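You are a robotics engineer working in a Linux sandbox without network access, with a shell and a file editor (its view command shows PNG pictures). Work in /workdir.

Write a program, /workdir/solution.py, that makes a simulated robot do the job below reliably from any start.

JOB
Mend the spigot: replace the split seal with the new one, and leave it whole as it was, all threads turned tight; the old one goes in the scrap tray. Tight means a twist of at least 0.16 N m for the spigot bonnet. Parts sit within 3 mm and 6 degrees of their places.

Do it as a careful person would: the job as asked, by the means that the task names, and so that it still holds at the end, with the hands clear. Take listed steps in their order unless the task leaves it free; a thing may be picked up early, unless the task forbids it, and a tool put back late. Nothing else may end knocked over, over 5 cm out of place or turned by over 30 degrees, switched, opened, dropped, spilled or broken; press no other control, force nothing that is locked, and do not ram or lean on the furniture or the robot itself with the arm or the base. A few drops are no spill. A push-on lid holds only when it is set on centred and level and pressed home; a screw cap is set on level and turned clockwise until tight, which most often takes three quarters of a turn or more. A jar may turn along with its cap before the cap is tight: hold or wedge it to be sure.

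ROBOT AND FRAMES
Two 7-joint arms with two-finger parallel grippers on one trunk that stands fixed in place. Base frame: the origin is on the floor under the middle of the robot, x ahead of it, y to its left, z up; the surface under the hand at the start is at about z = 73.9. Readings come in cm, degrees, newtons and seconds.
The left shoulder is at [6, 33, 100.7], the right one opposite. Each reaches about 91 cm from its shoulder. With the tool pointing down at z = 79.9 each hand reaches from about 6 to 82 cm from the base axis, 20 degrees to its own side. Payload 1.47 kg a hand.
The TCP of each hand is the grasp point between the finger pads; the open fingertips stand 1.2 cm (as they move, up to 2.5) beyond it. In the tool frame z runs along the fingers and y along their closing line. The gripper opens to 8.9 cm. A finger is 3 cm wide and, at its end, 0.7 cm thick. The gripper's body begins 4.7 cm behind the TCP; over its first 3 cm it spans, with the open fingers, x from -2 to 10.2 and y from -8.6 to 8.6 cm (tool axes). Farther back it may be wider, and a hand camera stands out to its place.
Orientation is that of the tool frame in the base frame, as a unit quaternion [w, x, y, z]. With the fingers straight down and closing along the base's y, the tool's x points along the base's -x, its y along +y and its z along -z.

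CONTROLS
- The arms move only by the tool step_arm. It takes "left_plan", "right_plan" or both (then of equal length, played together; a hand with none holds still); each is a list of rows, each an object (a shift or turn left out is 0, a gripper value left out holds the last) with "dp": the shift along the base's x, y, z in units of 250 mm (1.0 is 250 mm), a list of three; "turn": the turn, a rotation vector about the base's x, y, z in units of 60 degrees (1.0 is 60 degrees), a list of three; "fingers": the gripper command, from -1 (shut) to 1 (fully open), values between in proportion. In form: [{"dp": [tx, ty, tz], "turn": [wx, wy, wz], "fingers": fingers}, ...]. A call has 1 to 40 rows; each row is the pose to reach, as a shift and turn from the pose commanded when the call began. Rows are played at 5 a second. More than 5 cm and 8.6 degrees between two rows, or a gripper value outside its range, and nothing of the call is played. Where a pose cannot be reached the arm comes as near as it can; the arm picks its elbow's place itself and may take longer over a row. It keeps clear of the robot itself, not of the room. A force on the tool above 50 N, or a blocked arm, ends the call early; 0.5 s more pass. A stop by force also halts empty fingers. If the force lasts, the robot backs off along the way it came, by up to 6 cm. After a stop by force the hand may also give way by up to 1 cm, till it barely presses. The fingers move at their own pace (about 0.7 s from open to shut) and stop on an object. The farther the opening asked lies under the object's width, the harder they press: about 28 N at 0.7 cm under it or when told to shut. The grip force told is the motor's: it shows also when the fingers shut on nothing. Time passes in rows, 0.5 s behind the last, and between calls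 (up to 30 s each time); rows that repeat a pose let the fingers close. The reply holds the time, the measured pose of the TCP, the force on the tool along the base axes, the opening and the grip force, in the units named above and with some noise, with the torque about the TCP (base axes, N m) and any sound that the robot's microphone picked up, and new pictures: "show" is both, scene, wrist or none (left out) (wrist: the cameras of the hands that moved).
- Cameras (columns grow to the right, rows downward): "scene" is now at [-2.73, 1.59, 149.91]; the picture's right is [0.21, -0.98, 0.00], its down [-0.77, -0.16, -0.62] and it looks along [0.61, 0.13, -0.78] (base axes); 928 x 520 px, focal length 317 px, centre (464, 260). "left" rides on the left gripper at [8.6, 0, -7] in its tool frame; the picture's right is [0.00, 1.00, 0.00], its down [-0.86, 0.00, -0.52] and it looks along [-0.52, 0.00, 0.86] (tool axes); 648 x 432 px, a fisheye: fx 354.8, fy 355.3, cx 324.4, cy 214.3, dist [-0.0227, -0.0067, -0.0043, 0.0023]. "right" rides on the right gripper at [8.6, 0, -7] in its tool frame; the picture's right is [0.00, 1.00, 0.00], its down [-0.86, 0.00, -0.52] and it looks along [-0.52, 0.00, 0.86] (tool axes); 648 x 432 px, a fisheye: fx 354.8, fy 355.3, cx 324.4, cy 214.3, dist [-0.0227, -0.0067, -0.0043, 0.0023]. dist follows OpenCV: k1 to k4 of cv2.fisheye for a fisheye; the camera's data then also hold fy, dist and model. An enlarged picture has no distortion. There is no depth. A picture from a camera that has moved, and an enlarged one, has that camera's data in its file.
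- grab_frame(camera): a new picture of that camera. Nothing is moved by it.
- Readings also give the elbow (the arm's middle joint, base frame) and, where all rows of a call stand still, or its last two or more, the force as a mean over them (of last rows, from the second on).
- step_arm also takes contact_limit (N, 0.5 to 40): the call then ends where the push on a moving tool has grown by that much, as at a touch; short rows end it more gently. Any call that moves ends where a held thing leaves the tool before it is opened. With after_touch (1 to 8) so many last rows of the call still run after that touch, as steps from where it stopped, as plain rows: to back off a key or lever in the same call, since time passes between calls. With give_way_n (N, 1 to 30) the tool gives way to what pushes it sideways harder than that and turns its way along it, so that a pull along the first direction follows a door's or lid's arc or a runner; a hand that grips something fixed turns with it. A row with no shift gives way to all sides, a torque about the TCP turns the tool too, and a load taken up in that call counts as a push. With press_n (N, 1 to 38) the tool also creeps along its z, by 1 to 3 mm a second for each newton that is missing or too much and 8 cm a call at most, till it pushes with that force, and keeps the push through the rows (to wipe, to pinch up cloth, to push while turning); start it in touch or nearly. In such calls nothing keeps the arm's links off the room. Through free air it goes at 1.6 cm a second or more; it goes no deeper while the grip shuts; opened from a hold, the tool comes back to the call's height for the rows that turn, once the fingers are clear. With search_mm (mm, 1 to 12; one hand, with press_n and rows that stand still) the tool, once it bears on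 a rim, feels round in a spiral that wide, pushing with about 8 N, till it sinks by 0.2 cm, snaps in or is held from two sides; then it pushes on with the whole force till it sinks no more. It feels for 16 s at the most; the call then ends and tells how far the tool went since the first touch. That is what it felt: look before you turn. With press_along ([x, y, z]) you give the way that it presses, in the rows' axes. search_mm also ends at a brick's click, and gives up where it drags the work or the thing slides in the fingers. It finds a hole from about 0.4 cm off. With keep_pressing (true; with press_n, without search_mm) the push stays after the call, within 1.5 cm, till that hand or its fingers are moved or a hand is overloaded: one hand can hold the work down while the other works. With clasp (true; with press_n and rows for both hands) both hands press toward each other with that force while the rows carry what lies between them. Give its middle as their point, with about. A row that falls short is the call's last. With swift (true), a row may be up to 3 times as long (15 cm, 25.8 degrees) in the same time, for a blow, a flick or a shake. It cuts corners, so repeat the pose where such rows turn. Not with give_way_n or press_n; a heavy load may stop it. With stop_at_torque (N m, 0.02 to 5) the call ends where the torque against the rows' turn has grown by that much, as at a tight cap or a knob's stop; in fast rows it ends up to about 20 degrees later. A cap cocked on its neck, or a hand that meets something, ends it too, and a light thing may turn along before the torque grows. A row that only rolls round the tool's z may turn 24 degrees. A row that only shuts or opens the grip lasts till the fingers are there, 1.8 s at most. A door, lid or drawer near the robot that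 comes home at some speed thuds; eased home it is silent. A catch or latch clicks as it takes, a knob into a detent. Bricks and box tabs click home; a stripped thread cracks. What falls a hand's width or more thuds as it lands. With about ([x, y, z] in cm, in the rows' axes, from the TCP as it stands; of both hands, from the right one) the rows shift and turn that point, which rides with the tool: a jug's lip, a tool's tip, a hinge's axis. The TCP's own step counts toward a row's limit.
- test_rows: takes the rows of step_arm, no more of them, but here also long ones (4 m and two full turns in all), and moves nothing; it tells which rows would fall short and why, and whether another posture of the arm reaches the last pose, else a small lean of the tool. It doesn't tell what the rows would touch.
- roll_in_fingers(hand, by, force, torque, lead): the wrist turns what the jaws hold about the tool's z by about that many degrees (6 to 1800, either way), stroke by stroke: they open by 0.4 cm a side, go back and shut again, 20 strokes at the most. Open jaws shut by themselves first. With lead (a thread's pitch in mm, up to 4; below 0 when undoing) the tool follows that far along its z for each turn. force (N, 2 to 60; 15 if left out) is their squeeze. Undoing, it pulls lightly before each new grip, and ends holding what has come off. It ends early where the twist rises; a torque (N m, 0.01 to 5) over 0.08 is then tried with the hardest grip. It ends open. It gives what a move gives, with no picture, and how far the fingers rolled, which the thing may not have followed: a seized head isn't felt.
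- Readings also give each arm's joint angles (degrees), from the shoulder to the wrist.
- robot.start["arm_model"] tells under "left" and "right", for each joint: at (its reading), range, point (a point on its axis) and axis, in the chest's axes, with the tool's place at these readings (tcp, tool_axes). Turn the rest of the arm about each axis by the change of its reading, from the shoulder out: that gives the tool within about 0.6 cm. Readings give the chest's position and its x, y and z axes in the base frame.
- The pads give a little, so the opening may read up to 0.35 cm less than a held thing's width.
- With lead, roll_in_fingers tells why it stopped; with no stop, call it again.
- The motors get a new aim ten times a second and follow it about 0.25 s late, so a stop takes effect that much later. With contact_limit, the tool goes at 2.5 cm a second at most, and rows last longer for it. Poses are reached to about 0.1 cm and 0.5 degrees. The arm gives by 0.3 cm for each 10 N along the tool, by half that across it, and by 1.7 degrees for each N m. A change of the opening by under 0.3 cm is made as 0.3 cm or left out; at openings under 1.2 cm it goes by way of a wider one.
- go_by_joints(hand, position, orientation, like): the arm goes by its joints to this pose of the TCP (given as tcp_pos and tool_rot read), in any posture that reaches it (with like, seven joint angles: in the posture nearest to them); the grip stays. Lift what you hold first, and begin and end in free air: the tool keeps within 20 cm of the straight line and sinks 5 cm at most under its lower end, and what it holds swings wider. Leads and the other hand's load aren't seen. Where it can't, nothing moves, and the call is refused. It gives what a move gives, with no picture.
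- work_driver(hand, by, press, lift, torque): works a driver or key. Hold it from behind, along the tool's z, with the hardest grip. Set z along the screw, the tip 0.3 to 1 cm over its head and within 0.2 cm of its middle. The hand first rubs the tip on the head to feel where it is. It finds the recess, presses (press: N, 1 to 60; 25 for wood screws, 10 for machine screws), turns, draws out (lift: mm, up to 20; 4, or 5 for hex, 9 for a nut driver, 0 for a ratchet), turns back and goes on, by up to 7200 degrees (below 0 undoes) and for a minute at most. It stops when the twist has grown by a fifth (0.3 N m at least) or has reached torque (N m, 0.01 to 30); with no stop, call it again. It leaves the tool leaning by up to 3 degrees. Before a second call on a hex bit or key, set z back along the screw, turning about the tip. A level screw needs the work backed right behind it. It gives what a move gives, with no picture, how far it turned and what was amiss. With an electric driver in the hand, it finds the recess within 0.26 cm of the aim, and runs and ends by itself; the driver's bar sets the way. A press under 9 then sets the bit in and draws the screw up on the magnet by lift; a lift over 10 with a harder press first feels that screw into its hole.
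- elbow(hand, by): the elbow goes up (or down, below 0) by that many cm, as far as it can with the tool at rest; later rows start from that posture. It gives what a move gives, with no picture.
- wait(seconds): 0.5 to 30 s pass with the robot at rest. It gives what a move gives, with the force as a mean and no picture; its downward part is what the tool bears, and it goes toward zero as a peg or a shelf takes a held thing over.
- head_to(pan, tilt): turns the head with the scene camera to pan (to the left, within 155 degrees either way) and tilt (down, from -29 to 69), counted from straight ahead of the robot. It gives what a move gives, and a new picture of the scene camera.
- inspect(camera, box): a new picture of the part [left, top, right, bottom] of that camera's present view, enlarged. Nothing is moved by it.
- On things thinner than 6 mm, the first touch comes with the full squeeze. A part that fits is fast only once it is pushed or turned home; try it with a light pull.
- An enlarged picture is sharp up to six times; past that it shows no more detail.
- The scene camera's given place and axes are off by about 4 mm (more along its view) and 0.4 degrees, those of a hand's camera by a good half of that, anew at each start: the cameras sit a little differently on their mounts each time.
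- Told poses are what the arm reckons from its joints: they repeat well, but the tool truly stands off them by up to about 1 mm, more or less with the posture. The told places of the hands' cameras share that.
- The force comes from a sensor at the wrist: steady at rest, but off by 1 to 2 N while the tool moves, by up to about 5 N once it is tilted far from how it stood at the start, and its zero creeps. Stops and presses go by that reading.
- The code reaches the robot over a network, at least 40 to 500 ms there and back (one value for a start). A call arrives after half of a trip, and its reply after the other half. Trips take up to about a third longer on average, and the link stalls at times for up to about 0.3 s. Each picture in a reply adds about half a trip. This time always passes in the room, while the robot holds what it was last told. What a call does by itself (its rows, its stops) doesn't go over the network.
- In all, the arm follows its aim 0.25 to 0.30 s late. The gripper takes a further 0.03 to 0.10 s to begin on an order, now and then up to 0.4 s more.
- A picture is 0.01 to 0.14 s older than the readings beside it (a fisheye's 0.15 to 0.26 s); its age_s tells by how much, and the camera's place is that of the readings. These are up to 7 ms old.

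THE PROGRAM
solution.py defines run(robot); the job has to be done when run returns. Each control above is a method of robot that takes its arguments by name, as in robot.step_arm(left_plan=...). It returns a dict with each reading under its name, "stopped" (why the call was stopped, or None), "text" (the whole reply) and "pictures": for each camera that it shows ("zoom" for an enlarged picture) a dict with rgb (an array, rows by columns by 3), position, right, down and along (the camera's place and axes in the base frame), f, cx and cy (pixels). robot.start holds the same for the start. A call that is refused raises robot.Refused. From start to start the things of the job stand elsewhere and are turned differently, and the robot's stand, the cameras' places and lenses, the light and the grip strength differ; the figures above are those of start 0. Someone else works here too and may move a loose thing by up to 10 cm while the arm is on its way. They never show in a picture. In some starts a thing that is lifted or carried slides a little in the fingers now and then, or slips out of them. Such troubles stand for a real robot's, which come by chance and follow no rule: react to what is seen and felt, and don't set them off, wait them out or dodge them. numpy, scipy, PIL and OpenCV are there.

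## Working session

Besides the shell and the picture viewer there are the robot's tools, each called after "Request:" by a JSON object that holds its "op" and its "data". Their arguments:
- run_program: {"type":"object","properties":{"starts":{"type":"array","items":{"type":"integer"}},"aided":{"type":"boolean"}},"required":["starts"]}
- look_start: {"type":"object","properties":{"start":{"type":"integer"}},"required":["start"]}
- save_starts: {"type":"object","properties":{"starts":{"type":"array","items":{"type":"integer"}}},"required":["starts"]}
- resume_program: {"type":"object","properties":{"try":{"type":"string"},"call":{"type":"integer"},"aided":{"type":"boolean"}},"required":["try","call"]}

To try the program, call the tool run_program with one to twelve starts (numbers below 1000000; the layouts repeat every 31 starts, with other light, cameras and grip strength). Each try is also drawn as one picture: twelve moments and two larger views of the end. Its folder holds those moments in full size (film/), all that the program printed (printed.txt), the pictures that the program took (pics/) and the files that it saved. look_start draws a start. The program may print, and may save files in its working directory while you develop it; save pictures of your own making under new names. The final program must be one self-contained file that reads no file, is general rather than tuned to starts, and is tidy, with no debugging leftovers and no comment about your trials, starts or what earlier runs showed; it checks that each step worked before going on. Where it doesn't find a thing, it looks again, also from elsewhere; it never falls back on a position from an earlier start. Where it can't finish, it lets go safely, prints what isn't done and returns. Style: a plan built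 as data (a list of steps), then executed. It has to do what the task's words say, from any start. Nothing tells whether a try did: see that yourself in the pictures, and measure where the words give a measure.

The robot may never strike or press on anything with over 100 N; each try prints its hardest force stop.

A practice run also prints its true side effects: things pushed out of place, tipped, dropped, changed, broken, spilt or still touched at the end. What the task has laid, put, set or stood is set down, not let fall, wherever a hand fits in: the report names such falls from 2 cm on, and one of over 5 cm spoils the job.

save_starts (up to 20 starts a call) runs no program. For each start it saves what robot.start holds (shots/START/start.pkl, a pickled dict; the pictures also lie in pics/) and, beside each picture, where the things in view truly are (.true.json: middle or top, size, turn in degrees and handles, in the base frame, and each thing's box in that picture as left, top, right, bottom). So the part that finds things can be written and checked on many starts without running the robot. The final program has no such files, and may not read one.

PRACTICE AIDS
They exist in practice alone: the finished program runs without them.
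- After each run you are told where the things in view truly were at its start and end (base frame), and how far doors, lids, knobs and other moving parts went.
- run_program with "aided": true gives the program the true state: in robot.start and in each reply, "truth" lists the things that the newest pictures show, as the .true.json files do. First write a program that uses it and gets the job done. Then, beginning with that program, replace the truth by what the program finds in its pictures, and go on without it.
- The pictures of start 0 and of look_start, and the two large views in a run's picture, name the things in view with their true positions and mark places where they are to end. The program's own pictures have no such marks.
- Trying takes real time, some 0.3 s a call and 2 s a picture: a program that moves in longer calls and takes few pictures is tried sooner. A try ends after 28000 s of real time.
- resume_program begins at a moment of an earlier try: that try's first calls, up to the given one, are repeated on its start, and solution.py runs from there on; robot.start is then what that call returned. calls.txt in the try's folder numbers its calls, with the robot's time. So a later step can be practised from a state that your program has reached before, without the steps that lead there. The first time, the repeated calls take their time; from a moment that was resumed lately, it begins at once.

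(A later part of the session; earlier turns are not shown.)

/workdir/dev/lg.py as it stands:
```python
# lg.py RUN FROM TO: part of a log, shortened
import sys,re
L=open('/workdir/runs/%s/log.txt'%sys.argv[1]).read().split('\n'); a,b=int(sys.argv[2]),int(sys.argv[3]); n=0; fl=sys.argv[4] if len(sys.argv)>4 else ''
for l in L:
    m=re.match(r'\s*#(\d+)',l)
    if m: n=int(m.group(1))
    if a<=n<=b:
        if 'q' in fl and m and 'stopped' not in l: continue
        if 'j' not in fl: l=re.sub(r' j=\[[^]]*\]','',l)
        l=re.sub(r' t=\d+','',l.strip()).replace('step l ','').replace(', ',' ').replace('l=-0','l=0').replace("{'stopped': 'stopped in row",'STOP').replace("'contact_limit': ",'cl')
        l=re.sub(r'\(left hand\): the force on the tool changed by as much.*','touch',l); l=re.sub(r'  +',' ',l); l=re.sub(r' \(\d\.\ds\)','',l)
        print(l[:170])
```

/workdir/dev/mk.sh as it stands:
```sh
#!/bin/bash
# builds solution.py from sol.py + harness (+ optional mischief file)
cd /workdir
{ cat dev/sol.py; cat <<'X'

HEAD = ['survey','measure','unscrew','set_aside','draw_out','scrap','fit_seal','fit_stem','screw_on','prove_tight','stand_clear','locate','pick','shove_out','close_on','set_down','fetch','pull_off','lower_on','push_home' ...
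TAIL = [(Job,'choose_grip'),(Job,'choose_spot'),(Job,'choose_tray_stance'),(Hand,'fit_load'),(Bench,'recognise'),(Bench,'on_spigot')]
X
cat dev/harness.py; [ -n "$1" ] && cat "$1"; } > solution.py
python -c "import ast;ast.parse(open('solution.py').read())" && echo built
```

Request:
{"op": "run_program", "data": {"starts": [101,102,103,104,105,106,107,108,109,110]}}

```text
start 101: the program ran to its end; ended at 466 s after 174 calls; force stops 0; side effects: none; picture: runs/027_start101/film.png
truly, at the start (base frame, cm): new seal middle [62.7, -3.6, 75.9], turned -76.0 degrees; spigot stem middle [60.0, 20.0, 85.9], turned -90.0 degrees; spigot bonnet middle [60.0, 20.0, 84.4], turned -90.0 degrees; scrap top [46.4, -4.3, 74.4], turned -172.0 degrees; scrap tray middle [46.4, -4.3, 75.1], turned -172.0 degrees
truly, at the end (base frame, cm): spigot stem middle [60.0, 20.0, 85.9], turned -100.0 degrees; spigot bonnet middle [60.0, 20.0, 84.4], turned -37.0 degrees; split seal middle [46.5, -4.0, 76.3], turned -90.0 degrees; scrap top [46.5, -4.3, 74.4], turned -172.0 degrees; portion wheel middle [42.2, 73.0, 76.1], turned -90.0 degrees; dispenser knob middle [53.9, 73.9, 76.2], turned -90.0 degrees; granola name card middle [60.5, 73.9, 76.1], turned -90.0 degrees; wheel chute middle [68.5, 72.5, 77.3], turned -90.0 degrees
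The spigot is mended.

start 102: the program ran to its end; ended at 488 s after 170 calls; force stops 0; side effects: none; picture: runs/027_start102/film.png
truly, at the start (base frame, cm): new seal middle [51.2, -2.4, 75.9], turned -23.0 degrees; spigot stem middle [65.0, 5.0, 85.9], turned -90.0 degrees; spigot bonnet middle [65.0, 5.0, 84.4], turned -90.0 degrees; scrap top [66.0, -11.4, 74.4], turned 35.0 degrees; scrap tray middle [66.0, -11.4, 75.1], turned 35.0 degrees
truly, at the end (base frame, cm): spigot stem middle [65.1, 5.0, 85.9], turned -89.0 degrees; spigot bonnet middle [65.0, 5.0, 84.4], turned -41.0 degrees; split seal middle [66.0, -11.4, 76.3], turned -60.0 degrees; scrap top [66.0, -11.4, 74.4], turned 35.0 degrees; portion wheel middle [47.2, 58.0, 76.1], turned -90.0 degrees; dispenser knob middle [58.9, 58.9, 76.2], turned -90.0 degrees; portion wheel middle [47.2, 66.5, 76.1], turned -90.0 degrees; granola name card middle [65.5, 58.9, 76.1], turned -90.0 degrees; dispenser knob middle [58.9, 66.5, 76.2], turned -90.0 degrees; drying rest middle [60.0, 66.5, 74.9], turned -90.0 degrees; wheel chute middle [73.5, 57.5, 77.3], turned -90.0 degrees; almonds name card middle [65.5, 66.5, 76.1], turned -90.0 degrees; dispenser knob middle [58.9, 74.1, 76.2], turned -90.0 degrees; wheel chute middle [73.5, 66.5, 77.3], turned -90.0 degrees
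The spigot is mended.

start 103: the program ran to its end; ended at 541 s after 201 calls; force stops 0; side effects: none; picture: runs/027_start103/film.png
truly, at the start (base frame, cm): new seal middle [59.4, -21.1, 75.9], turned 38.0 degrees; spigot stem middle [65.0, 10.0, 85.9], turned -90.0 degrees; spigot bonnet middle [65.0, 10.0, 84.4], turned -90.0 degrees; scrap top [53.6, -0.9, 74.4], turned 147.0 degrees; scrap tray middle [53.6, -0.9, 75.1], turned 147.0 degrees
truly, at the end (base frame, cm): spigot stem middle [65.0, 10.0, 85.9], turned -90.0 degrees; spigot bonnet middle [65.0, 10.0, 84.4], turned -59.0 degrees; split seal middle [53.8, -0.7, 76.3], turned -119.0 degrees; scrap top [53.7, -0.9, 74.4], turned 147.0 degrees; portion wheel middle [47.2, 63.0, 76.1], turned -90.0 degrees; dispenser knob middle [58.9, 63.9, 76.2], turned -90.0 degrees; granola name card middle [65.5, 63.9, 76.1], turned -90.0 degrees; portion wheel middle [47.2, 71.5, 76.1], turned -90.0 degrees; dispenser knob middle [58.9, 71.5, 76.2], turned -90.0 degrees; wheel chute middle [73.5, 62.5, 77.3], turned -90.0 degrees; drying rest middle [60.0, 71.5, 74.9], turned -90.0 degrees; almonds name card middle [65.5, 71.5, 76.1], turned -90.0 degrees
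The spigot is mended.

start 104: the program ran to its end; ended at 506 s after 173 calls; force stops 0; side effects: none; picture: runs/027_start104/film.png
truly, at the start (base frame, cm): new seal middle [46.8, -1.4, 75.9], turned -47.0 degrees; spigot stem middle [60.0, 5.0, 85.9], turned -90.0 degrees; spigot bonnet middle [60.0, 5.0, 84.4], turned -90.0 degrees; scrap top [46.1, -14.6, 74.4], turned 54.0 degrees; scrap tray middle [46.1, -14.6, 75.1], turned 54.0 degrees
truly, at the end (base frame, cm): spigot stem middle [60.0, 4.9, 85.9], turned -90.0 degrees; spigot bonnet middle [60.0, 5.0, 84.4], turned -57.0 degrees; split seal middle [45.8, -14.5, 76.3], turned -29.0 degrees; scrap top [46.1, -14.7, 74.4], turned 54.0 degrees; dispenser knob middle [53.9, 58.9, 76.2], turned -90.0 degrees; portion wheel middle [42.2, 58.0, 76.1], turned -90.0 degrees; granola name card middle [60.5, 58.9, 76.1], turned -90.0 degrees; dispenser knob middle [53.9, 66.5, 76.2], turned -90.0 degrees; portion wheel middle [42.2, 66.5, 76.1], turned -90.0 degrees; wheel chute middle [68.5, 57.5, 77.3], turned -90.0 degrees; almonds name card middle [60.5, 66.5, 76.1], turned -90.0 degrees; drying rest middle [55.0, 66.5, 74.9], turned -90.0 degrees; wheel chute middle [68.5, 66.5, 77.3], turned -90.0 degrees; dispenser knob middle [53.9, 74.1, 76.2], turned -90.0 degrees; scrap tray middle [46.1, -14.7, 75.1], turned 54.0 degrees
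The spigot is mended.

start 105: the program ran to its end; ended at 464 s after 176 calls; force stops 0; side effects: none; picture: runs/027_start105/film.png
truly, at the start (base frame, cm): new seal middle [66.4, -0.8, 75.9], turned -124.0 degrees; spigot stem middle [65.0, 15.0, 85.9], turned -90.0 degrees; spigot bonnet middle [65.0, 15.0, 84.4], turned -90.0 degrees; scrap top [52.9, -7.2, 74.4], turned 167.0 degrees; scrap tray middle [52.9, -7.2, 75.1], turned 167.0 degrees
truly, at the end (base frame, cm): spigot stem middle [65.0, 15.0, 85.9], turned -90.0 degrees; spigot bonnet middle [65.0, 15.0, 84.4], turned -47.0 degrees; split seal middle [52.9, -7.5, 76.3], turned 75.0 degrees; scrap top [52.9, -7.2, 74.4], turned 167.0 degrees; portion wheel middle [47.2, 68.0, 76.1], turned -90.0 degrees; dispenser knob middle [58.9, 68.9, 76.2], turned -90.0 degrees; granola name card middle [65.5, 68.9, 76.1], turned -90.0 degrees; portion wheel middle [47.2, 76.5, 76.1], turned -90.0 degrees; dispenser knob middle [58.9, 76.5, 76.2], turned -90.0 degrees; wheel chute middle [73.5, 67.5, 77.3], turned -90.0 degrees
The spigot is mended.

start 106: the program ran to its end; ended at 472 s after 178 calls; force stops 0; side effects: none; picture: runs/027_start106/film.png
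truly, at the start (base frame, cm): new seal middle [40.5, -11.6, 75.9], turned -152.0 degrees; spigot stem middle [60.0, 0.0, 85.9], turned -90.0 degrees; spigot bonnet middle [60.0, 0.0, 84.4], turned -90.0 degrees; scrap top [60.1, -25.6, 74.4], turned 74.0 degrees; scrap tray middle [60.1, -25.6, 75.1], turned 74.0 degrees
truly, at the end (base frame, cm): spigot stem middle [60.0, 0.0, 85.9], turned -90.0 degrees; spigot bonnet middle [60.0, 0.0, 84.4], turned -48.0 degrees; split seal middle [60.4, -25.8, 76.3], turned -30.0 degrees; scrap top [60.1, -25.6, 74.4], turned 74.0 degrees; dispenser knob middle [53.9, 53.9, 76.2], turned -90.0 degrees; portion wheel middle [42.2, 53.0, 76.1], turned -90.0 degrees; granola name card middle [60.5, 53.9, 76.1], turned -90.0 degrees; dispenser knob middle [53.9, 61.5, 76.2], turned -90.0 degrees; portion wheel middle [42.2, 61.5, 76.1], turned -90.0 degrees; wheel chute middle [68.5, 52.5, 77.3], turned -90.0 degrees; almonds name card middle [60.5, 61.5, 76.1], turned -90.0 degrees; drying rest middle [55.0, 61.5, 74.9], turned -90.0 degrees; dispenser knob middle [53.9, 69.1, 76.2], turned -90.0 degrees; wheel chute middle [68.5, 61.5, 77.3], turned -90.0 degrees; scrap tray middle [60.1, -25.6, 75.1], turned 74.0 degrees
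The spigot is mended.

start 107: the program ran to its end; ended at 466 s after 174 calls; force stops 0; side effects: none; picture: runs/027_start107/film.png
truly, at the start (base frame, cm): new seal middle [42.9, 13.9, 75.9], turned -53.0 degrees; spigot stem middle [55.0, 15.0, 85.9], turned -90.0 degrees; spigot bonnet middle [55.0, 15.0, 84.4], turned -90.0 degrees; scrap top [63.4, 0.5, 74.4], turned 42.0 degrees
truly, at the end (base frame, cm): spigot stem middle [55.1, 15.0, 85.9], turned -91.0 degrees; spigot bonnet middle [55.0, 15.0, 84.4], turned -10.0 degrees; split seal middle [63.2, 0.7, 76.3], turned -45.0 degrees; scrap top [63.4, 0.5, 74.4], turned 42.0 degrees; dispenser knob middle [48.9, 68.9, 76.2], turned -90.0 degrees; granola name card middle [55.5, 68.9, 76.1], turned -90.0 degrees; portion wheel middle [37.2, 68.0, 76.1], turned -90.0 degrees; wheel chute middle [63.5, 67.5, 77.3], turned -90.0 degrees; dispenser knob middle [48.9, 76.5, 76.2], turned -90.0 degrees; almonds name card middle [55.5, 76.5, 76.1], turned -90.0 degrees; drying rest middle [50.0, 76.5, 74.9], turned -90.0 degrees; portion wheel middle [37.2, 76.5, 76.1], turned -90.0 degrees
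The spigot is mended.

start 108: the program ran to its end; ended at 496 s after 188 calls; force stops 0; side effects: none; picture: runs/027_start108/film.png
truly, at the start (base frame, cm): new seal middle [71.7, 0.0, 75.9], turned 160.0 degrees; spigot stem middle [65.0, 10.0, 85.9], turned -90.0 degrees; spigot bonnet middle [65.0, 10.0, 84.4], turned -90.0 degrees; scrap top [63.4, -10.7, 74.4], turned -88.0 degrees
truly, at the end (base frame, cm): spigot stem middle [65.0, 9.9, 85.9], turned -90.0 degrees; spigot bonnet middle [65.0, 10.0, 84.4], turned -58.0 degrees; split seal middle [63.3, -10.8, 76.3], turned 0.0 degrees; scrap top [63.4, -10.8, 74.4], turned -88.0 degrees; portion wheel middle [47.2, 63.0, 76.1], turned -90.0 degrees; dispenser knob middle [58.9, 63.9, 76.2], turned -90.0 degrees; granola name card middle [65.5, 63.9, 76.1], turned -90.0 degrees; portion wheel middle [47.2, 71.5, 76.1], turned -90.0 degrees; dispenser knob middle [58.9, 71.5, 76.2], turned -90.0 degrees; wheel chute middle [73.5, 62.5, 77.3], turned -90.0 degrees; drying rest middle [60.0, 71.5, 74.9], turned -90.0 degrees; almonds name card middle [65.5, 71.5, 76.1], turned -90.0 degrees
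The spigot is mended.

start 109: the program ran to its end; ended at 470 s after 173 calls; force stops 0; side effects: none; picture: runs/027_start109/film.png
truly, at the start (base frame, cm): new seal middle [54.1, -3.9, 75.9], turned -133.0 degrees; spigot stem middle [70.0, 10.0, 85.9], turned -90.0 degrees; spigot bonnet middle [70.0, 10.0, 84.4], turned -90.0 degrees; scrap top [55.0, 10.2, 74.4], turned -97.0 degrees; scrap tray middle [55.0, 10.2, 75.1], turned -97.0 degrees
truly, at the end (base frame, cm): spigot stem middle [70.0, 10.0, 85.9], turned -99.0 degrees; spigot bonnet middle [70.0, 10.0, 84.4], turned -60.0 degrees; split seal middle [54.5, 10.1, 76.3], turned 0.0 degrees; scrap top [55.0, 10.2, 74.4], turned -97.0 degrees; portion wheel middle [52.2, 63.0, 76.1], turned -90.0 degrees; dispenser knob middle [63.9, 63.9, 76.2], turned -90.0 degrees; portion wheel middle [52.2, 71.5, 76.1], turned -90.0 degrees; granola name card middle [70.5, 63.9, 76.1], turned -90.0 degrees; dispenser knob middle [63.9, 71.5, 76.2], turned -90.0 degrees; drying rest middle [65.0, 71.5, 74.9], turned -90.0 degrees
The spigot is mended.

start 110: the program ran to its end; ended at 454 s after 174 calls; force stops 0; side effects: none; picture: runs/027_start110/film.png
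truly, at the start (base frame, cm): new seal middle [44.9, -3.2, 75.9], turned -79.0 degrees; spigot stem middle [55.0, 0.0, 85.9], turned -90.0 degrees; spigot bonnet middle [55.0, 0.0, 84.4], turned -90.0 degrees; scrap top [61.5, -15.1, 74.4], turned -33.0 degrees; scrap tray middle [61.5, -15.1, 75.1], turned -33.0 degrees
truly, at the end (base frame, cm): spigot stem middle [55.0, 0.0, 85.9], turned -90.0 degrees; spigot bonnet middle [55.0, 0.0, 84.4], turned -57.0 degrees; split seal middle [61.6, -15.0, 76.3], turned -91.0 degrees; scrap top [61.6, -15.2, 74.4], turned -33.0 degrees; dispenser knob middle [48.9, 53.9, 76.2], turned -90.0 degrees; granola name card middle [55.5, 53.9, 76.1], turned -90.0 degrees; portion wheel middle [37.2, 53.0, 76.1], turned -90.0 degrees; wheel chute middle [63.5, 52.5, 77.3], turned -90.0 degrees; dispenser knob middle [48.9, 61.5, 76.2], turned -90.0 degrees; almonds name card middle [55.5, 61.5, 76.1], turned -90.0 degrees; drying rest middle [50.0, 61.5, 74.9], turned -90.0 degrees; portion wheel middle [37.2, 61.5, 76.1], turned -90.0 degrees; wheel chute middle [63.5, 61.5, 77.3], turned -90.0 degrees; dispenser knob middle [48.9, 69.1, 76.2], turned -90.0 degrees
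The spigot is mended.
```

View /workdir/runs/027_start103/film.png

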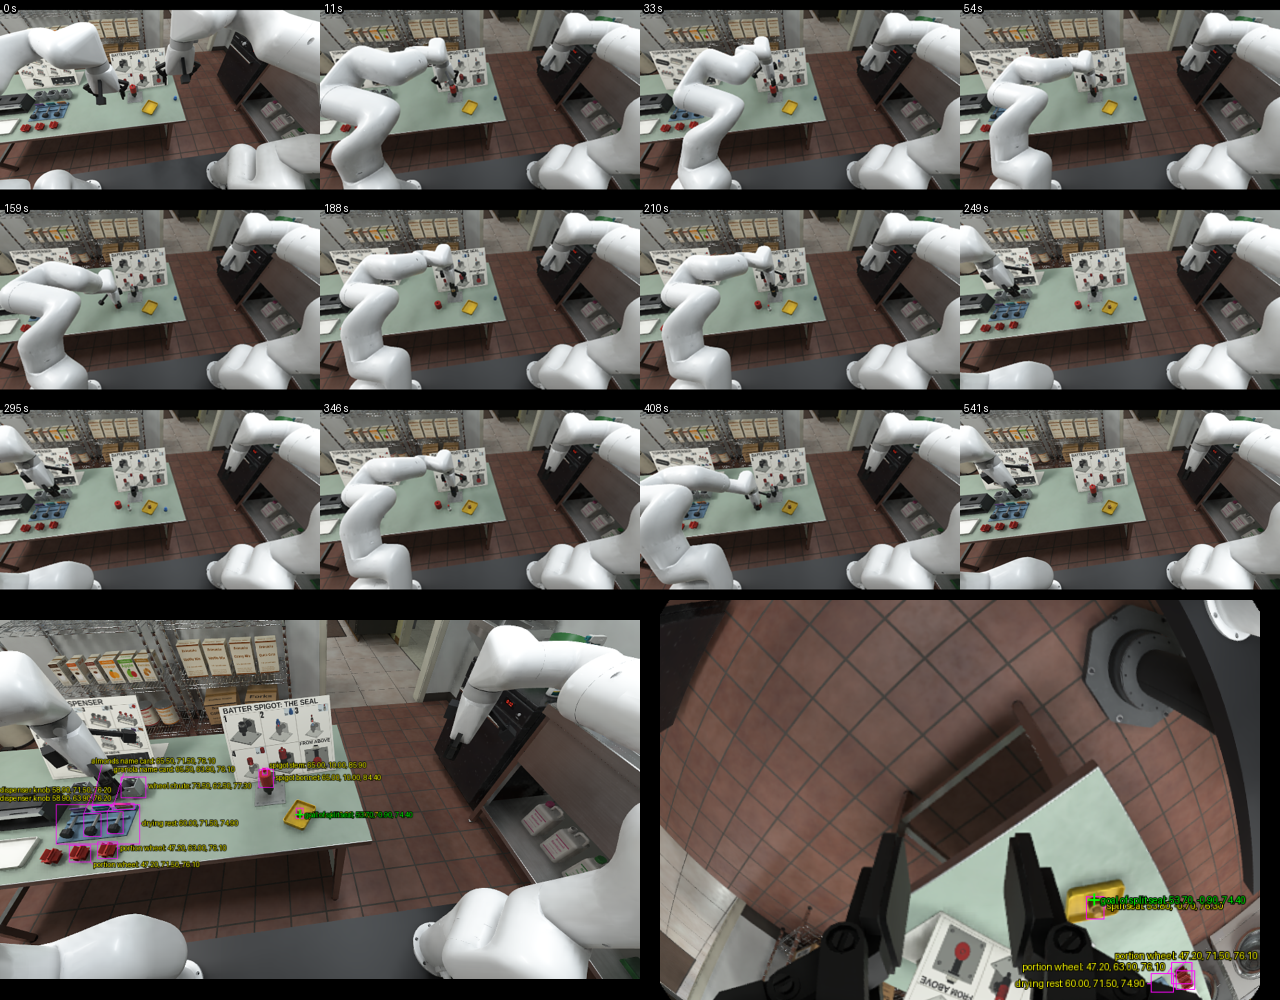

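```bash
cd /workdir; ls runs/027_start103; cat runs/027_start103/printed.txt; cmp solution.py dev/sol.py && echo same
```

```text
calls.txt
film
film.png
pics
printed.txt
solution.py
The spigot is mended.
same
```

```bash
cd /workdir/dev; bash mk.sh
```

```text
built
```

Request:
{"op": "run_program", "data": {"starts": [201,202,203,204,205,206,207,208,209,210,211,212], "aided": true}}

```text
start 201: the program ran to its end; ended at 485 s after 188 calls; force stops 0; side effects: none; picture: runs/028_start201/film.png
truly, at the start (base frame, cm): new seal middle [71.7, 0.0, 75.9], turned 160.0 degrees; spigot stem middle [65.0, 10.0, 85.9], turned -90.0 degrees; spigot bonnet middle [65.0, 10.0, 84.4], turned -90.0 degrees; scrap top [63.4, -10.7, 74.4], turned -88.0 degrees
truly, at the end (base frame, cm): spigot stem middle [65.0, 10.0, 85.9], turned -90.0 degrees; spigot bonnet middle [65.0, 10.0, 84.4], turned -54.0 degrees; split seal middle [63.4, -10.7, 76.3], turned 0.0 degrees; scrap top [63.4, -10.8, 74.4], turned -88.0 degrees; portion wheel middle [47.2, 63.0, 76.1], turned -90.0 degrees; dispenser knob middle [58.9, 63.9, 76.2], turned -90.0 degrees; granola name card middle [65.5, 63.9, 76.1], turned -90.0 degrees; portion wheel middle [47.2, 71.5, 76.1], turned -90.0 degrees; dispenser knob middle [58.9, 71.5, 76.2], turned -90.0 degrees; wheel chute middle [73.5, 62.5, 77.3], turned -90.0 degrees; drying rest middle [60.0, 71.5, 74.9], turned -90.0 degrees; almonds name card middle [65.5, 71.5, 76.1], turned -90.0 degrees
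The spigot is mended.
calls 188 time 484 cpu 14

start 202: the program ran to its end; ended at 486 s after 185 calls; force stops 0; side effects: none; picture: runs/028_start202/film.png
truly, at the start (base frame, cm): new seal middle [54.1, -3.9, 75.9], turned -133.0 degrees; spigot stem middle [70.0, 10.0, 85.9], turned -90.0 degrees; spigot bonnet middle [70.0, 10.0, 84.4], turned -90.0 degrees; scrap top [55.0, 10.2, 74.4], turned -97.0 degrees; scrap tray middle [55.0, 10.2, 75.1], turned -97.0 degrees
truly, at the end (base frame, cm): spigot stem middle [70.0, 9.9, 85.9], turned -89.0 degrees; spigot bonnet middle [70.0, 10.0, 84.4], turned -61.0 degrees; split seal middle [54.6, 10.2, 76.3], turned 0.0 degrees; scrap top [55.0, 10.2, 74.4], turned -97.0 degrees; portion wheel middle [52.2, 63.0, 76.1], turned -90.0 degrees; dispenser knob middle [63.9, 63.9, 76.2], turned -90.0 degrees; portion wheel middle [52.2, 71.5, 76.1], turned -90.0 degrees; granola name card middle [70.5, 63.9, 76.1], turned -90.0 degrees; dispenser knob middle [63.9, 71.5, 76.2], turned -90.0 degrees; drying rest middle [65.0, 71.5, 74.9], turned -90.0 degrees
The spigot is mended.
calls 185 time 486 cpu 11

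start 203: the program ran to its end; ended at 466 s after 172 calls; force stops 0; side effects: none; picture: runs/028_start203/film.png
truly, at the start (base frame, cm): new seal middle [44.9, -3.2, 75.9], turned -79.0 degrees; spigot stem middle [55.0, 0.0, 85.9], turned -90.0 degrees; spigot bonnet middle [55.0, 0.0, 84.4], turned -90.0 degrees; scrap top [61.5, -15.1, 74.4], turned -33.0 degrees
truly, at the end (base frame, cm): spigot stem middle [55.0, 0.0, 85.9], turned -81.0 degrees; spigot bonnet middle [55.0, 0.0, 84.4], turned -58.0 degrees; split seal middle [61.4, -15.1, 76.3], turned -90.0 degrees; scrap top [61.5, -15.1, 74.4], turned -33.0 degrees; dispenser knob middle [48.9, 53.9, 76.2], turned -90.0 degrees; granola name card middle [55.5, 53.9, 76.1], turned -90.0 degrees; portion wheel middle [37.2, 53.0, 76.1], turned -90.0 degrees; wheel chute middle [63.5, 52.5, 77.3], turned -90.0 degrees; dispenser knob middle [48.9, 61.5, 76.2], turned -90.0 degrees; almonds name card middle [55.5, 61.5, 76.1], turned -90.0 degrees; drying rest middle [50.0, 61.5, 74.9], turned -90.0 degrees; portion wheel middle [37.2, 61.5, 76.1], turned -90.0 degrees; wheel chute middle [63.5, 61.5, 77.3], turned -90.0 degrees; dispenser knob middle [48.9, 69.1, 76.2], turned -90.0 degrees
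The spigot is mended.
calls 172 time 466 cpu 12

start 204: the program ran to its end; ended at 524 s after 171 calls; force stops 0; side effects: none; picture: runs/028_start204/film.png
truly, at the start (base frame, cm): new seal middle [63.7, -6.9, 75.9], turned -26.0 degrees; spigot stem middle [65.0, 10.0, 85.9], turned -90.0 degrees; spigot bonnet middle [65.0, 10.0, 84.4], turned -90.0 degrees; scrap top [50.1, -1.7, 74.4], turned -58.0 degrees; scrap tray middle [50.1, -1.7, 75.1], turned -58.0 degrees
truly, at the end (base frame, cm): spigot stem middle [65.0, 10.0, 85.9], turned -90.0 degrees; spigot bonnet middle [65.0, 10.0, 84.4], turned -56.0 degrees; split seal middle [50.5, -1.5, 76.3], turned -150.0 degrees; scrap top [50.1, -1.7, 74.4], turned -58.0 degrees; portion wheel middle [47.2, 63.0, 76.1], turned -90.0 degrees; dispenser knob middle [58.9, 63.9, 76.2], turned -90.0 degrees; granola name card middle [65.5, 63.9, 76.1], turned -90.0 degrees; portion wheel middle [47.2, 71.5, 76.1], turned -90.0 degrees; dispenser knob middle [58.9, 71.5, 76.2], turned -90.0 degrees; wheel chute middle [73.5, 62.5, 77.3], turned -90.0 degrees; drying rest middle [60.0, 71.5, 74.9], turned -90.0 degrees; almonds name card middle [65.5, 71.5, 76.1], turned -90.0 degrees
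The spigot is mended.
calls 171 time 524 cpu 16

start 205: the program ran to its end; ended at 514 s after 180 calls; force stops 0; side effects: none; picture: runs/028_start205/film.png
truly, at the start (base frame, cm): new seal middle [52.5, -0.6, 75.9], turned -37.0 degrees; spigot stem middle [65.0, 5.0, 85.9], turned -90.0 degrees; spigot bonnet middle [65.0, 5.0, 84.4], turned -90.0 degrees; scrap top [64.6, -17.9, 74.4], turned -64.0 degrees; scrap tray middle [64.6, -17.9, 75.1], turned -64.0 degrees
truly, at the end (base frame, cm): spigot stem middle [65.0, 5.0, 85.9], turned -76.0 degrees; spigot bonnet middle [65.0, 5.0, 84.4], turned 35.0 degrees; split seal middle [64.7, -18.2, 76.3], turned -65.0 degrees; scrap top [64.6, -17.9, 74.4], turned -64.0 degrees; portion wheel middle [47.2, 58.0, 76.1], turned -90.0 degrees; dispenser knob middle [58.9, 58.9, 76.2], turned -90.0 degrees; portion wheel middle [47.2, 66.5, 76.1], turned -90.0 degrees; granola name card middle [65.5, 58.9, 76.1], turned -90.0 degrees; dispenser knob middle [58.9, 66.5, 76.2], turned -90.0 degrees; drying rest middle [60.0, 66.5, 74.9], turned -90.0 degrees; wheel chute middle [73.5, 57.5, 77.3], turned -90.0 degrees; almonds name card middle [65.5, 66.5, 76.1], turned -90.0 degrees; dispenser knob middle [58.9, 74.1, 76.2], turned -90.0 degrees; wheel chute middle [73.5, 66.5, 77.3], turned -90.0 degrees; scrap tray middle [64.6, -17.9, 75.1], turned -64.0 degrees
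Setback: the bonnet slipped out of the fingers.
Setback: the stem slipped out of the fingers.
Setback: the stem slipped out of the fingers.
The spigot is mended.
calls 180 time 514 cpu 15

start 206: the program ran to its end; ended at 442 s after 168 calls; force stops 0; side effects: none; picture: runs/028_start206/film.png
truly, at the start (base frame, cm): new seal middle [55.9, 3.2, 75.9], turned 129.0 degrees; spigot stem middle [55.0, 15.0, 85.9], turned -90.0 degrees; spigot bonnet middle [55.0, 15.0, 84.4], turned -90.0 degrees; scrap top [45.8, -9.2, 74.4], turned -112.0 degrees; scrap tray middle [45.8, -9.2, 75.1], turned -112.0 degrees
truly, at the end (base frame, cm): spigot stem middle [55.0, 15.0, 85.9], turned -90.0 degrees; spigot bonnet middle [55.0, 15.0, 84.4], turned -4.0 degrees; split seal middle [45.3, -9.0, 76.3], turned -30.0 degrees; scrap top [45.8, -9.3, 74.4], turned -112.0 degrees; dispenser knob middle [48.9, 68.9, 76.2], turned -90.0 degrees; granola name card middle [55.5, 68.9, 76.1], turned -90.0 degrees; portion wheel middle [37.2, 68.0, 76.1], turned -90.0 degrees; wheel chute middle [63.5, 67.5, 77.3], turned -90.0 degrees; dispenser knob middle [48.9, 76.5, 76.2], turned -90.0 degrees; almonds name card middle [55.5, 76.5, 76.1], turned -90.0 degrees; drying rest middle [50.0, 76.5, 74.9], turned -90.0 degrees; portion wheel middle [37.2, 76.5, 76.1], turned -90.0 degrees
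The spigot is mended.
calls 168 time 442 cpu 10

start 207: the program ran to its end; ended at 527 s after 197 calls; force stops 0; side effects: none; picture: runs/028_start207/film.png
truly, at the start (base frame, cm): new seal middle [54.7, -22.5, 75.9], turned 84.0 degrees; spigot stem middle [55.0, 0.0, 85.9], turned -90.0 degrees; spigot bonnet middle [55.0, 0.0, 84.4], turned -90.0 degrees; scrap top [56.6, -13.6, 74.4], turned 11.0 degrees; scrap tray middle [56.6, -13.6, 75.1], turned 11.0 degrees
truly, at the end (base frame, cm): spigot stem middle [55.0, 0.0, 85.9], turned -90.0 degrees; spigot bonnet middle [55.0, 0.0, 84.4], turned -57.0 degrees; split seal middle [56.5, -13.2, 76.3], turned -74.0 degrees; scrap top [56.6, -13.6, 74.4], turned 11.0 degrees; dispenser knob middle [48.9, 53.9, 76.2], turned -90.0 degrees; granola name card middle [55.5, 53.9, 76.1], turned -90.0 degrees; portion wheel middle [37.2, 53.0, 76.1], turned -90.0 degrees; wheel chute middle [63.5, 52.5, 77.3], turned -90.0 degrees; dispenser knob middle [48.9, 61.5, 76.2], turned -90.0 degrees; almonds name card middle [55.5, 61.5, 76.1], turned -90.0 degrees; drying rest middle [50.0, 61.5, 74.9], turned -90.0 degrees; portion wheel middle [37.2, 61.5, 76.1], turned -90.0 degrees; wheel chute middle [63.5, 61.5, 77.3], turned -90.0 degrees; dispenser knob middle [48.9, 69.1, 76.2], turned -90.0 degrees
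The spigot is mended.
calls 197 time 527 cpu 12

start 208: the program ran to its end; ended at 458 s after 172 calls; force stops 0; side effects: none; picture: runs/028_start208/film.png
truly, at the start (base frame, cm): new seal middle [35.1, -1.6, 75.9], turned 33.0 degrees; spigot stem middle [55.0, 10.0, 85.9], turned -90.0 degrees; spigot bonnet middle [55.0, 10.0, 84.4], turned -90.0 degrees; scrap top [53.6, -5.7, 74.4], turned 122.0 degrees; scrap tray middle [53.6, -5.7, 75.1], turned 122.0 degrees
truly, at the end (base frame, cm): spigot stem middle [55.1, 10.0, 85.9], turned -90.0 degrees; spigot bonnet middle [55.0, 10.0, 84.4], turned -17.0 degrees; split seal middle [53.9, -5.6, 76.3], turned -150.0 degrees; scrap top [53.6, -5.7, 74.4], turned 122.0 degrees; dispenser knob middle [48.9, 63.9, 76.2], turned -90.0 degrees; granola name card middle [55.5, 63.9, 76.1], turned -90.0 degrees; portion wheel middle [37.2, 63.0, 76.1], turned -90.0 degrees; wheel chute middle [63.5, 62.5, 77.3], turned -90.0 degrees; dispenser knob middle [48.9, 71.5, 76.2], turned -90.0 degrees; almonds name card middle [55.5, 71.5, 76.1], turned -90.0 degrees; drying rest middle [50.0, 71.5, 74.9], turned -90.0 degrees; portion wheel middle [37.2, 71.5, 76.1], turned -90.0 degrees; wheel chute middle [63.5, 71.5, 77.3], turned -90.0 degrees
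The spigot is mended.
calls 172 time 458 cpu 12

start 209: the program ran to its end; ended at 458 s after 176 calls; force stops 0; side effects: none; picture: runs/028_start209/film.png
truly, at the start (base frame, cm): new seal middle [49.4, -12.7, 75.9], turned 52.0 degrees; spigot stem middle [55.0, 5.0, 85.9], turned -90.0 degrees; spigot bonnet middle [55.0, 5.0, 84.4], turned -90.0 degrees; scrap top [58.3, -11.7, 74.4], turned -88.0 degrees
truly, at the end (base frame, cm): spigot stem middle [55.0, 5.1, 85.9], turned -90.0 degrees; spigot bonnet middle [55.0, 5.0, 84.4], turned -49.0 degrees; split seal middle [58.7, -11.7, 76.3], turned 180.0 degrees; scrap top [58.3, -11.7, 74.4], turned -88.0 degrees; dispenser knob middle [48.9, 58.9, 76.2], turned -90.0 degrees; granola name card middle [55.5, 58.9, 76.1], turned -90.0 degrees; portion wheel middle [37.2, 58.0, 76.1], turned -90.0 degrees; wheel chute middle [63.5, 57.5, 77.3], turned -90.0 degrees; dispenser knob middle [48.9, 66.5, 76.2], turned -90.0 degrees; almonds name card middle [55.5, 66.5, 76.1], turned -90.0 degrees; drying rest middle [50.0, 66.5, 74.9], turned -90.0 degrees; portion wheel middle [37.2, 66.5, 76.1], turned -90.0 degrees; wheel chute middle [63.5, 66.5, 77.3], turned -90.0 degrees; dispenser knob middle [48.9, 74.1, 76.2], turned -90.0 degrees
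The spigot is mended.
calls 176 time 458 cpu 10

start 210: the program ran to its end; ended at 458 s after 171 calls; force stops 0; side effects: none; picture: runs/028_start210/film.png
truly, at the start (base frame, cm): new seal middle [52.6, -5.6, 75.9], turned 28.0 degrees; spigot stem middle [55.0, 20.0, 85.9], turned -90.0 degrees; spigot bonnet middle [55.0, 20.0, 84.4], turned -90.0 degrees; scrap top [42.4, 8.3, 74.4], turned -21.0 degrees; scrap tray middle [42.4, 8.3, 75.1], turned -21.0 degrees
truly, at the end (base frame, cm): spigot stem middle [55.1, 20.0, 85.9], turned -92.0 degrees; spigot bonnet middle [55.0, 20.0, 84.4], turned -86.0 degrees; split seal middle [42.5, 8.6, 76.3], turned -105.0 degrees; scrap top [42.4, 8.2, 74.4], turned -21.0 degrees; dispenser knob middle [48.9, 73.9, 76.2], turned -90.0 degrees; granola name card middle [55.5, 73.9, 76.1], turned -90.0 degrees; portion wheel middle [37.2, 73.0, 76.1], turned -90.0 degrees; wheel chute middle [63.5, 72.5, 77.3], turned -90.0 degrees
The spigot is mended.
calls 171 time 458 cpu 10

start 211: the program ran to its end; ended at 462 s after 173 calls; force stops 0; side effects: none; picture: runs/028_start211/film.png
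truly, at the start (base frame, cm): new seal middle [65.7, 18.8, 75.9], turned 160.0 degrees; spigot stem middle [65.0, 10.0, 85.9], turned -90.0 degrees; spigot bonnet middle [65.0, 10.0, 84.4], turned -90.0 degrees; scrap top [69.8, -13.0, 74.4], turned -83.0 degrees
truly, at the end (base frame, cm): spigot stem middle [65.0, 10.0, 85.9], turned -90.0 degrees; spigot bonnet middle [65.0, 10.0, 84.4], turned -57.0 degrees; split seal middle [70.4, -13.0, 76.3], turned 0.0 degrees; scrap top [69.9, -13.1, 74.4], turned -83.0 degrees; portion wheel middle [47.2, 63.0, 76.1], turned -90.0 degrees; dispenser knob middle [58.9, 63.9, 76.2], turned -90.0 degrees; granola name card middle [65.5, 63.9, 76.1], turned -90.0 degrees; portion wheel middle [47.2, 71.5, 76.1], turned -90.0 degrees; dispenser knob middle [58.9, 71.5, 76.2], turned -90.0 degrees; wheel chute middle [73.5, 62.5, 77.3], turned -90.0 degrees; drying rest middle [60.0, 71.5, 74.9], turned -90.0 degrees; almonds name card middle [65.5, 71.5, 76.1], turned -90.0 degrees
The spigot is mended.
calls 173 time 462 cpu 14

start 212: the program ran to its end; ended at 470 s after 171 calls; force stops 0; side effects: none; picture: runs/028_start212/film.png
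truly, at the start (base frame, cm): new seal middle [43.3, 13.2, 75.9], turned 133.0 degrees; spigot stem middle [55.0, 20.0, 85.9], turned -90.0 degrees; spigot bonnet middle [55.0, 20.0, 84.4], turned -90.0 degrees; scrap top [58.6, 3.4, 74.4], turned 48.0 degrees; scrap tray middle [58.6, 3.4, 75.1], turned 48.0 degrees
truly, at the end (base frame, cm): spigot stem middle [55.0, 20.0, 85.9], turned -90.0 degrees; spigot bonnet middle [55.0, 20.0, 84.4], turned 3.0 degrees; split seal middle [58.4, 3.6, 76.3], turned -45.0 degrees; scrap top [58.6, 3.3, 74.4], turned 48.0 degrees; dispenser knob middle [48.9, 73.9, 76.2], turned -90.0 degrees; granola name card middle [55.5, 73.9, 76.1], turned -90.0 degrees; portion wheel middle [37.2, 73.0, 76.1], turned -90.0 degrees; wheel chute middle [63.5, 72.5, 77.3], turned -90.0 degrees
The spigot is mended.
calls 171 time 469 cpu 14
```

```bash
cd /workdir; python dev/sm.py 028 | cut -c1-150; python dev/lg.py 028_start205 24 75 q | cut -c1-170 | head -70
```

```text
028_start201 188 calls pipe  [ 1.   -0.03  0.   ] Fmax 21 Tmax 0.22 err [0.12 0.1  0.08] spig #59:.63/.23 #80:.58/.41 #84:.65/.48 #87:.66/.47 #101:.67
028_start202 185 calls pipe  [ 1.   -0.02  0.   ] Fmax 23 Tmax 0.41 err [0.12 0.04 0.08] spig #59:.66/.34 #59:.61/.21 #82:.59/.42 #86:.63/.45 #89:.64/
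      #140 step l t=search
028_start203 172 calls pipe  [1. 0. 0. ] Fmax 26 Tmax 0.26 err [0.07 0.09 0.06] spig #59:.63/.21 #82:.67/.47 #89:.66/.48 #122:.63/.20 #124:.62/.21 loa
028_start204 171 calls pipe  [1.   0.01 0.   ] Fmax 26 Tmax 0.30 err [0.07 0.11 0.12] spig #60:.59/.21 #80:.62/.43 #84:.62/.46 #87:.61/.45 #121:.61/.2
028_start205 180 calls pipe  [ 1.   -0.01  0.   ] Fmax 27 Tmax 0.29 err [0.14 0.07 0.09] spig #50:.42/.34 #50:.42/.34 #50:.60/.18 #70:.63/.43 #115:.66
      #30 !! set_down Slipped the bonnet slipped out of the fingers
      #46 !! set_down Slipped the stem slipped out of the fingers
      #124 !! lower_on Slipped the stem slipped out of the fingers
028_start206 168 calls pipe  [1. 0. 0. ] Fmax 25 Tmax 0.26 err [0.05 0.06 0.06] spig #60:.62/.21 #80:.61/.40 #87:.66/.49 #119:.61/.19 #121:.62/.20 loa
028_start207 197 calls pipe  [1.   0.03 0.   ] Fmax 24 Tmax 0.29 err [0.15 0.04 0.07] spig #60:.66/.22 #88:.66/.44 #105:.66/.46 #111:.67/.47 #147:.64/
028_start208 172 calls pipe  [ 1.   -0.03  0.   ] Fmax 25 Tmax 0.32 err [0.13 0.1  0.08] spig #62:.58/.19 #82:.55/.39 #86:.62/.46 #89:.63/.47 #122:.58
028_start209 176 calls pipe  [ 1.   -0.03  0.   ] Fmax 24 Tmax 0.34 err [0.1  0.1  0.12] spig #1:.77/.75 #1:.64/.59 #61:.62/.22 #82:.63/.44 #86:.64/.4
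028_start210 171 calls pipe  [ 1.   -0.02  0.   ] Fmax 28 Tmax 0.29 err [0.12 0.04 0.11] spig #1:.76/.75 #61:.61/.21 #81:.65/.46 #85:.63/.43 #88:.64/.
028_start211 173 calls pipe  [ 1.   -0.02  0.   ] Fmax 22 Tmax 0.31 err [0.08 0.04 0.09] spig #60:.59/.24 #80:.56/.34 #85:.67/.48 #88:.65/.48 #123:.31
028_start212 171 calls pipe  [ 1. -0.  0. ] Fmax 27 Tmax 0.27 err [0.06 0.06 0.09] spig #1:.73/.72 #61:.63/.22 #81:.64/.43 #121:.60/.21 #123:.59/.22 l
score 0.69 next 0.36 least 0.50
= on_spigot bonnet P([65.02 5.06 81.84] [0. 0. 1.]) err [ 0.02 0.06 -0.09] tilt 0
= gauge P([65.02 5.06 81.84] [0. 0. 1.]) err [ 0.02 0.06 -0.09] tilt 0
> close_on bonnet P([65.02 5.06 81.84] [0. 0. 1.]) C(0.0 left S([65.02 5.06 85.29] y90 l0) w4.4)
> back_off_thread left
#29 roll l p=[65.04 5.06 86.86] y=330 l=0 F=[0.0 -0.4 -0.3] T=0.00 o=4.39 {'by': -1800 'lead': -3 'force': 30} {'stopped': 'it has come off its thread and is still held' 
> set_aside bonnet
> set_down left .
= choose_spot bonnet C(4.4 left S([60. 20. 77.45] y300 l-0) w4.4)
#30 p=[59.99 19.87 81.96] y=300 l=0 F=[0.2 -0.4 0.7] T=0.01 o=0.00 STOP 20 (left hand): the held thing left the tool; the commanded pose is now the measured one' 'stopped
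!! set_down Slipped the bonnet slipped out of the fingers
> after_slip
> set_aside bonnet
> locate bonnet
score 0.79 next 0.57 least 0.60
score 0.79 next 0.57 least 0.38
= recognise bonnet P([62.41 16.17 74. ] [0. 0. 1.]) err [ 0.01 0.07 -0.03] tilt 0
= locate P([62.41 16.17 74. ] [0. 0. 1.]) err [ 0.01 0.07 -0.03] tilt 0
> draw_out stem
> grip_fitted stem
> gauge stem
score 0.76 next 0.10 least 0.50
= on_spigot stem P([65.02 5.06 82.73] [0. 0. 1.]) err [ 0.02 0.06 -0.07] tilt 0
= gauge P([65.02 5.06 82.73] [0. 0. 1.]) err [ 0.02 0.06 -0.07] tilt 0
> close_on stem P([65.02 5.06 82.73] [0. 0. 1.]) C(0.0 left S([65.02 5.06 87.43] y90 l0) w1.8)
> pull_off left
> set_aside stem
> set_down left .
= choose_spot stem C(4.5 left S([54. 10. 78.72] y90 l0) w1.8)
#46 p=[54.0 10.04 83.18] y=90 l=0 F=[-0.2 -0.5 0.3] T=0.00 o=0.00 STOP 15 (left hand): the held thing left the tool; the commanded pose is now the measured one' 'stopped 
!! set_down Slipped the stem slipped out of the fingers
> after_slip
> set_aside stem
> locate stem
score 0.42 next 0.34 least 0.60
score 0.42 next 0.34 least 0.38
= recognise bonnet P([62.49 16.06 74. ] [0. 0. 1.]) err [ 0.09 -0.04 -0.03] tilt 0
score 0.60 next 0.18 least 0.60
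score 0.60 next 0.45 least 0.38
= recognise stem P([54.01 9.98 74. ] [0. 0. 1.]) err [ 0.01 -0.02 0. ] tilt 0
= locate P([54.01 9.98 74. ] [0. 0. 1.]) err [ 0.01 -0.02 0. ] tilt 0
> draw_out split seal
> grip_fitted split seal
> gauge split seal
score 0.67 next 0.25 least 0.50
= on_spigot split seal P([65.03 5.06 80.61] [0. 0. 1.]) err [ 0.03 0.06 -0. ] tilt 0
= gauge P([65.03 5.06 80.61] [0. 0. 1.]) err [ 0.03 0.06 -0. ] tilt 0
> close_on split seal P([65.02 5.06 80.61] [0. 0. 1.]) C(0.0 left S([65.02 5.06 85.71] y90 l0) w1.5)
> pull_off left
> scrap split seal
> set_down left .
= choose_tray_stance split seal C(2.1 left S([ 64.1 -16.96 79.56] y105 l20) w1.5)
= choose_tray_stance split seal C(2.0 left S([ 64.28 -16.4 79.56] y105 l20) w1.5)
#66 p=[64.29 -16.39 79.52] y=105 l=20 F=[-1.0 -1.3 2.1] T=0.07 o=1.51 {cl3} STOP 9 touch
= set_down True
> locate split seal
score 0.63 next 0.43 least 0.60
score 0.63 next 0.43 least 0.38
= recognise split seal P([ 64.72 -18.23 74.45] [0. 0. 1.]) err [ 0.02 -0.03 0.04] tilt 0
= locate P([ 64.72 -18.23 74.45] [0. 0. 1.]) err [ 0.02 -0.03 0.04] tilt 0
> fit_seal new seal
> lower_on new seal 9.05 8.45
> fetch new seal
> pick new seal
> locate new seal
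= choose_grip new seal C(0.0 left S([52.31 -0.7 79.1 ] y90 l0) w1.5)
score 0.69 next 0.49 least 0.60
score 0.69 next 0.49 least 0.38
= recognise new seal P([52.48 -0.57 74. ] [0. 0. 1.]) err [-0.02 0.03 -0.02] tilt 0
= locate P([52.48 -0.57 74. ] [0. 0. 1.]) err [-0.02 0.03 -0.02] tilt 0
```

```bash
cd /workdir; for s in 201 205; do echo == $s; awk '/> screw_on/{f=1} f' runs/028_start$s/log.txt | grep -E "roll|prove|gauge|step l" | sed -E 's/ j=\[[^]]*\]//; s/t=[0-9]+ //' | tail -n 24 | cut -c1-230; done
```

```text
== 201
          #157 step l p=[64.99, 10.04, 92.49] y=90 l=-0 F=[-0.7, 0.1, -0.5] T=-0.01 o=6.96  
          #158 step l p=[60.03, 24.0, 85.95] y=90 l=0 F=[-0.9, 0.0, -0.4] T=0.01 o=6.96  
          #163 step l p=[59.94, 24.05, 77.47] y=90 l=0 F=[-0.8, 0.0, -0.2] T=0.00 o=6.96 {'contact_limit': 6} 
          #166 step l p=[59.94, 24.04, 77.49] y=90 l=0 F=[-0.8, 0.1, -0.4] T=-0.01 o=4.41  
    #169 step l p=[64.97, 10.1, 94.2] y=90 l=0 F=[-0.8, 0.0, -0.9] T=0.00 o=4.41  
    #172 step l p=[65.01, 10.09, 93.57] y=90 l=0 F=[-1.0, -0.3, -0.7] T=0.00 o=4.41  
    #173 step l p=[64.9, 10.1, 86.9] y=90 l=0 F=[-0.8, -0.1, -0.5] T=0.00 o=4.41 {'contact_limit': 4} 
    #174 step l p=[65.0, 10.1, 86.28] y=90 l=0 F=[-0.4, -0.4, 0.2] T=-0.01 o=4.41 {'contact_limit': 4} {'stopped': 'stopped in row 4 (left hand): the force on the tool changed by as much as was asked; the commanded pose now li', '
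  #175 roll l p=[64.94, 10.03, 85.59] y=340 l=-1 F=[-0.7, -0.1, -0.3] T=0.00 o=6.47 {'by': 1800, 'lead': 3, 'force': 30, 'torque': 0.3} {'fingers rolled': 1010.0, 'strokes': 7}
  #176 roll l p=[65.01, 10.06, 85.59] y=66 l=-0 F=[-0.7, -0.2, -0.5] T=-0.01 o=6.47 {'by': 1800, 'lead': 3, 'force': 30, 'torque': 0.3} {'stopped': 'the twist at the wrist rose to the torque asked for', 'fingers rolled': 85.0, 'st
  > gauge bonnet
    #177 step l p=[65.01, 10.05, 85.58] y=66 l=-0 F=[-0.8, -0.1, -0.3] T=-0.01 o=7.00  
    #178 step l p=[64.91, 10.1, 90.29] y=90 l=0 F=[-0.7, -0.3, -0.5] T=-0.01 o=7.00  
  = gauge  P([64.96 10.06 81.85] [0. 0. 1.]) err [-0.04  0.06 -0.08] tilt 0 
> prove_tight
    > gauge bonnet
    = gauge  P([64.96 10.06 81.85] [0. 0. 1.]) err [-0.04  0.06 -0.08] tilt 0 
      #183 step l p=[64.97, 10.09, 85.25] y=90 l=0 F=[-0.9, -0.4, -0.3] T=-0.01 o=7.00 {'contact_limit': 6} 
      #184 step l p=[65.0, 10.09, 85.28] y=90 l=0 F=[2.3, -1.1, -0.2] T=-0.04 o=4.38  
  #185 step l p=[65.0, 10.09, 85.28] y=90 l=0 F=[-0.5, -0.6, -0.2] T=0.22 o=4.38  
  #186 step l p=[65.0, 10.08, 85.28] y=89 l=0 F=[-0.9, -0.4, -0.2] T=-0.01 o=6.54  
  #187 step l p=[50.03, 40.65, 105.19] y=122 l=0 F=[-0.6, -0.4, -0.5] T=-0.01 o=6.54  
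  #188 step l p=[47.96, 45.01, 106.01] y=126 l=-0 F=[-0.6, -0.3, -0.2] T=0.00 o=6.54  
== 205
          #149 step l p=[65.0, 5.03, 92.54] y=90 l=-0 F=[0.2, -0.5, 0.6] T=-0.01 o=7.06  
          #150 step l p=[62.45, 16.14, 86.0] y=60 l=-0 F=[0.2, -0.3, 0.6] T=0.00 o=7.06  
          #155 step l p=[62.5, 16.11, 77.48] y=60 l=0 F=[0.1, -0.4, 0.6] T=0.00 o=7.06 {'contact_limit': 6} 
          #158 step l p=[62.51, 16.13, 77.47] y=60 l=0 F=[0.2, -0.3, 0.6] T=0.00 o=4.39  
    #161 step l p=[64.98, 5.02, 94.25] y=90 l=-0 F=[0.2, -0.5, 0.0] T=0.00 o=4.39  
    #164 step l p=[65.09, 5.05, 93.49] y=90 l=0 F=[-0.1, -0.5, 0.2] T=0.00 o=4.39  
    #165 step l p=[64.98, 5.02, 86.62] y=90 l=0 F=[0.0, -0.4, 0.2] T=0.00 o=4.39 {'contact_limit': 4} 
    #166 step l p=[65.02, 5.04, 86.28] y=90 l=0 F=[0.4, -0.3, 0.9] T=0.00 o=4.39 {'contact_limit': 4} {'stopped': 'stopped in row 3 (left hand): the force on the tool changed by as much as was asked; the commanded pose now li', 's
  #167 roll l p=[65.03, 5.03, 85.49] y=340 l=1 F=[-0.1, -0.3, 0.3] T=0.00 o=6.48 {'by': 1800, 'lead': 3, 'force': 30, 'torque': 0.3} {'fingers rolled': 1010.0, 'strokes': 7}
  #168 roll l p=[65.08, 5.04, 85.48] y=64 l=0 F=[-0.2, -0.5, 0.6] T=0.00 o=6.48 {'by': 1800, 'lead': 3, 'force': 30, 'torque': 0.3} {'stopped': 'the twist at the wrist rose to the torque asked for', 'fingers rolled': 85.0, 'stroke
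  > gauge bonnet
    #169 step l p=[65.08, 5.05, 85.48] y=64 l=0 F=[-0.1, -0.4, 0.8] T=-0.01 o=6.98  
    #170 step l p=[65.01, 5.08, 90.35] y=90 l=0 F=[-0.2, -0.5, 0.6] T=0.00 o=6.98  
  = gauge  P([65.02  5.06 81.9 ] [0. 0. 1.]) err [ 0.02  0.06 -0.03] tilt 0 
> prove_tight
    > gauge bonnet
    = gauge  P([65.02  5.06 81.91] [0. 0. 1.]) err [ 0.02  0.06 -0.02] tilt 0 
      #175 step l p=[65.01, 5.06, 85.28] y=90 l=0 F=[0.1, -0.2, 1.0] T=0.00 o=6.98 {'contact_limit': 6} 
      #176 step l p=[65.02, 5.05, 85.31] y=90 l=0 F=[-0.1, -0.4, 0.9] T=-0.02 o=4.36  
  #177 step l p=[65.02, 5.05, 85.31] y=90 l=0 F=[-0.2, -0.6, 0.8] T=0.29 o=4.36  
  #178 step l p=[65.02, 5.06, 85.31] y=89 l=0 F=[0.1, -0.4, 0.7] T=0.00 o=6.55  
  #179 step l p=[51.23, 37.29, 103.56] y=122 l=0 F=[-0.2, -0.4, 0.6] T=0.00 o=6.55  
  #180 step l p=[48.0, 44.95, 106.05] y=130 l=-0 F=[0.1, -0.3, 0.6] T=-0.01 o=6.55  
```

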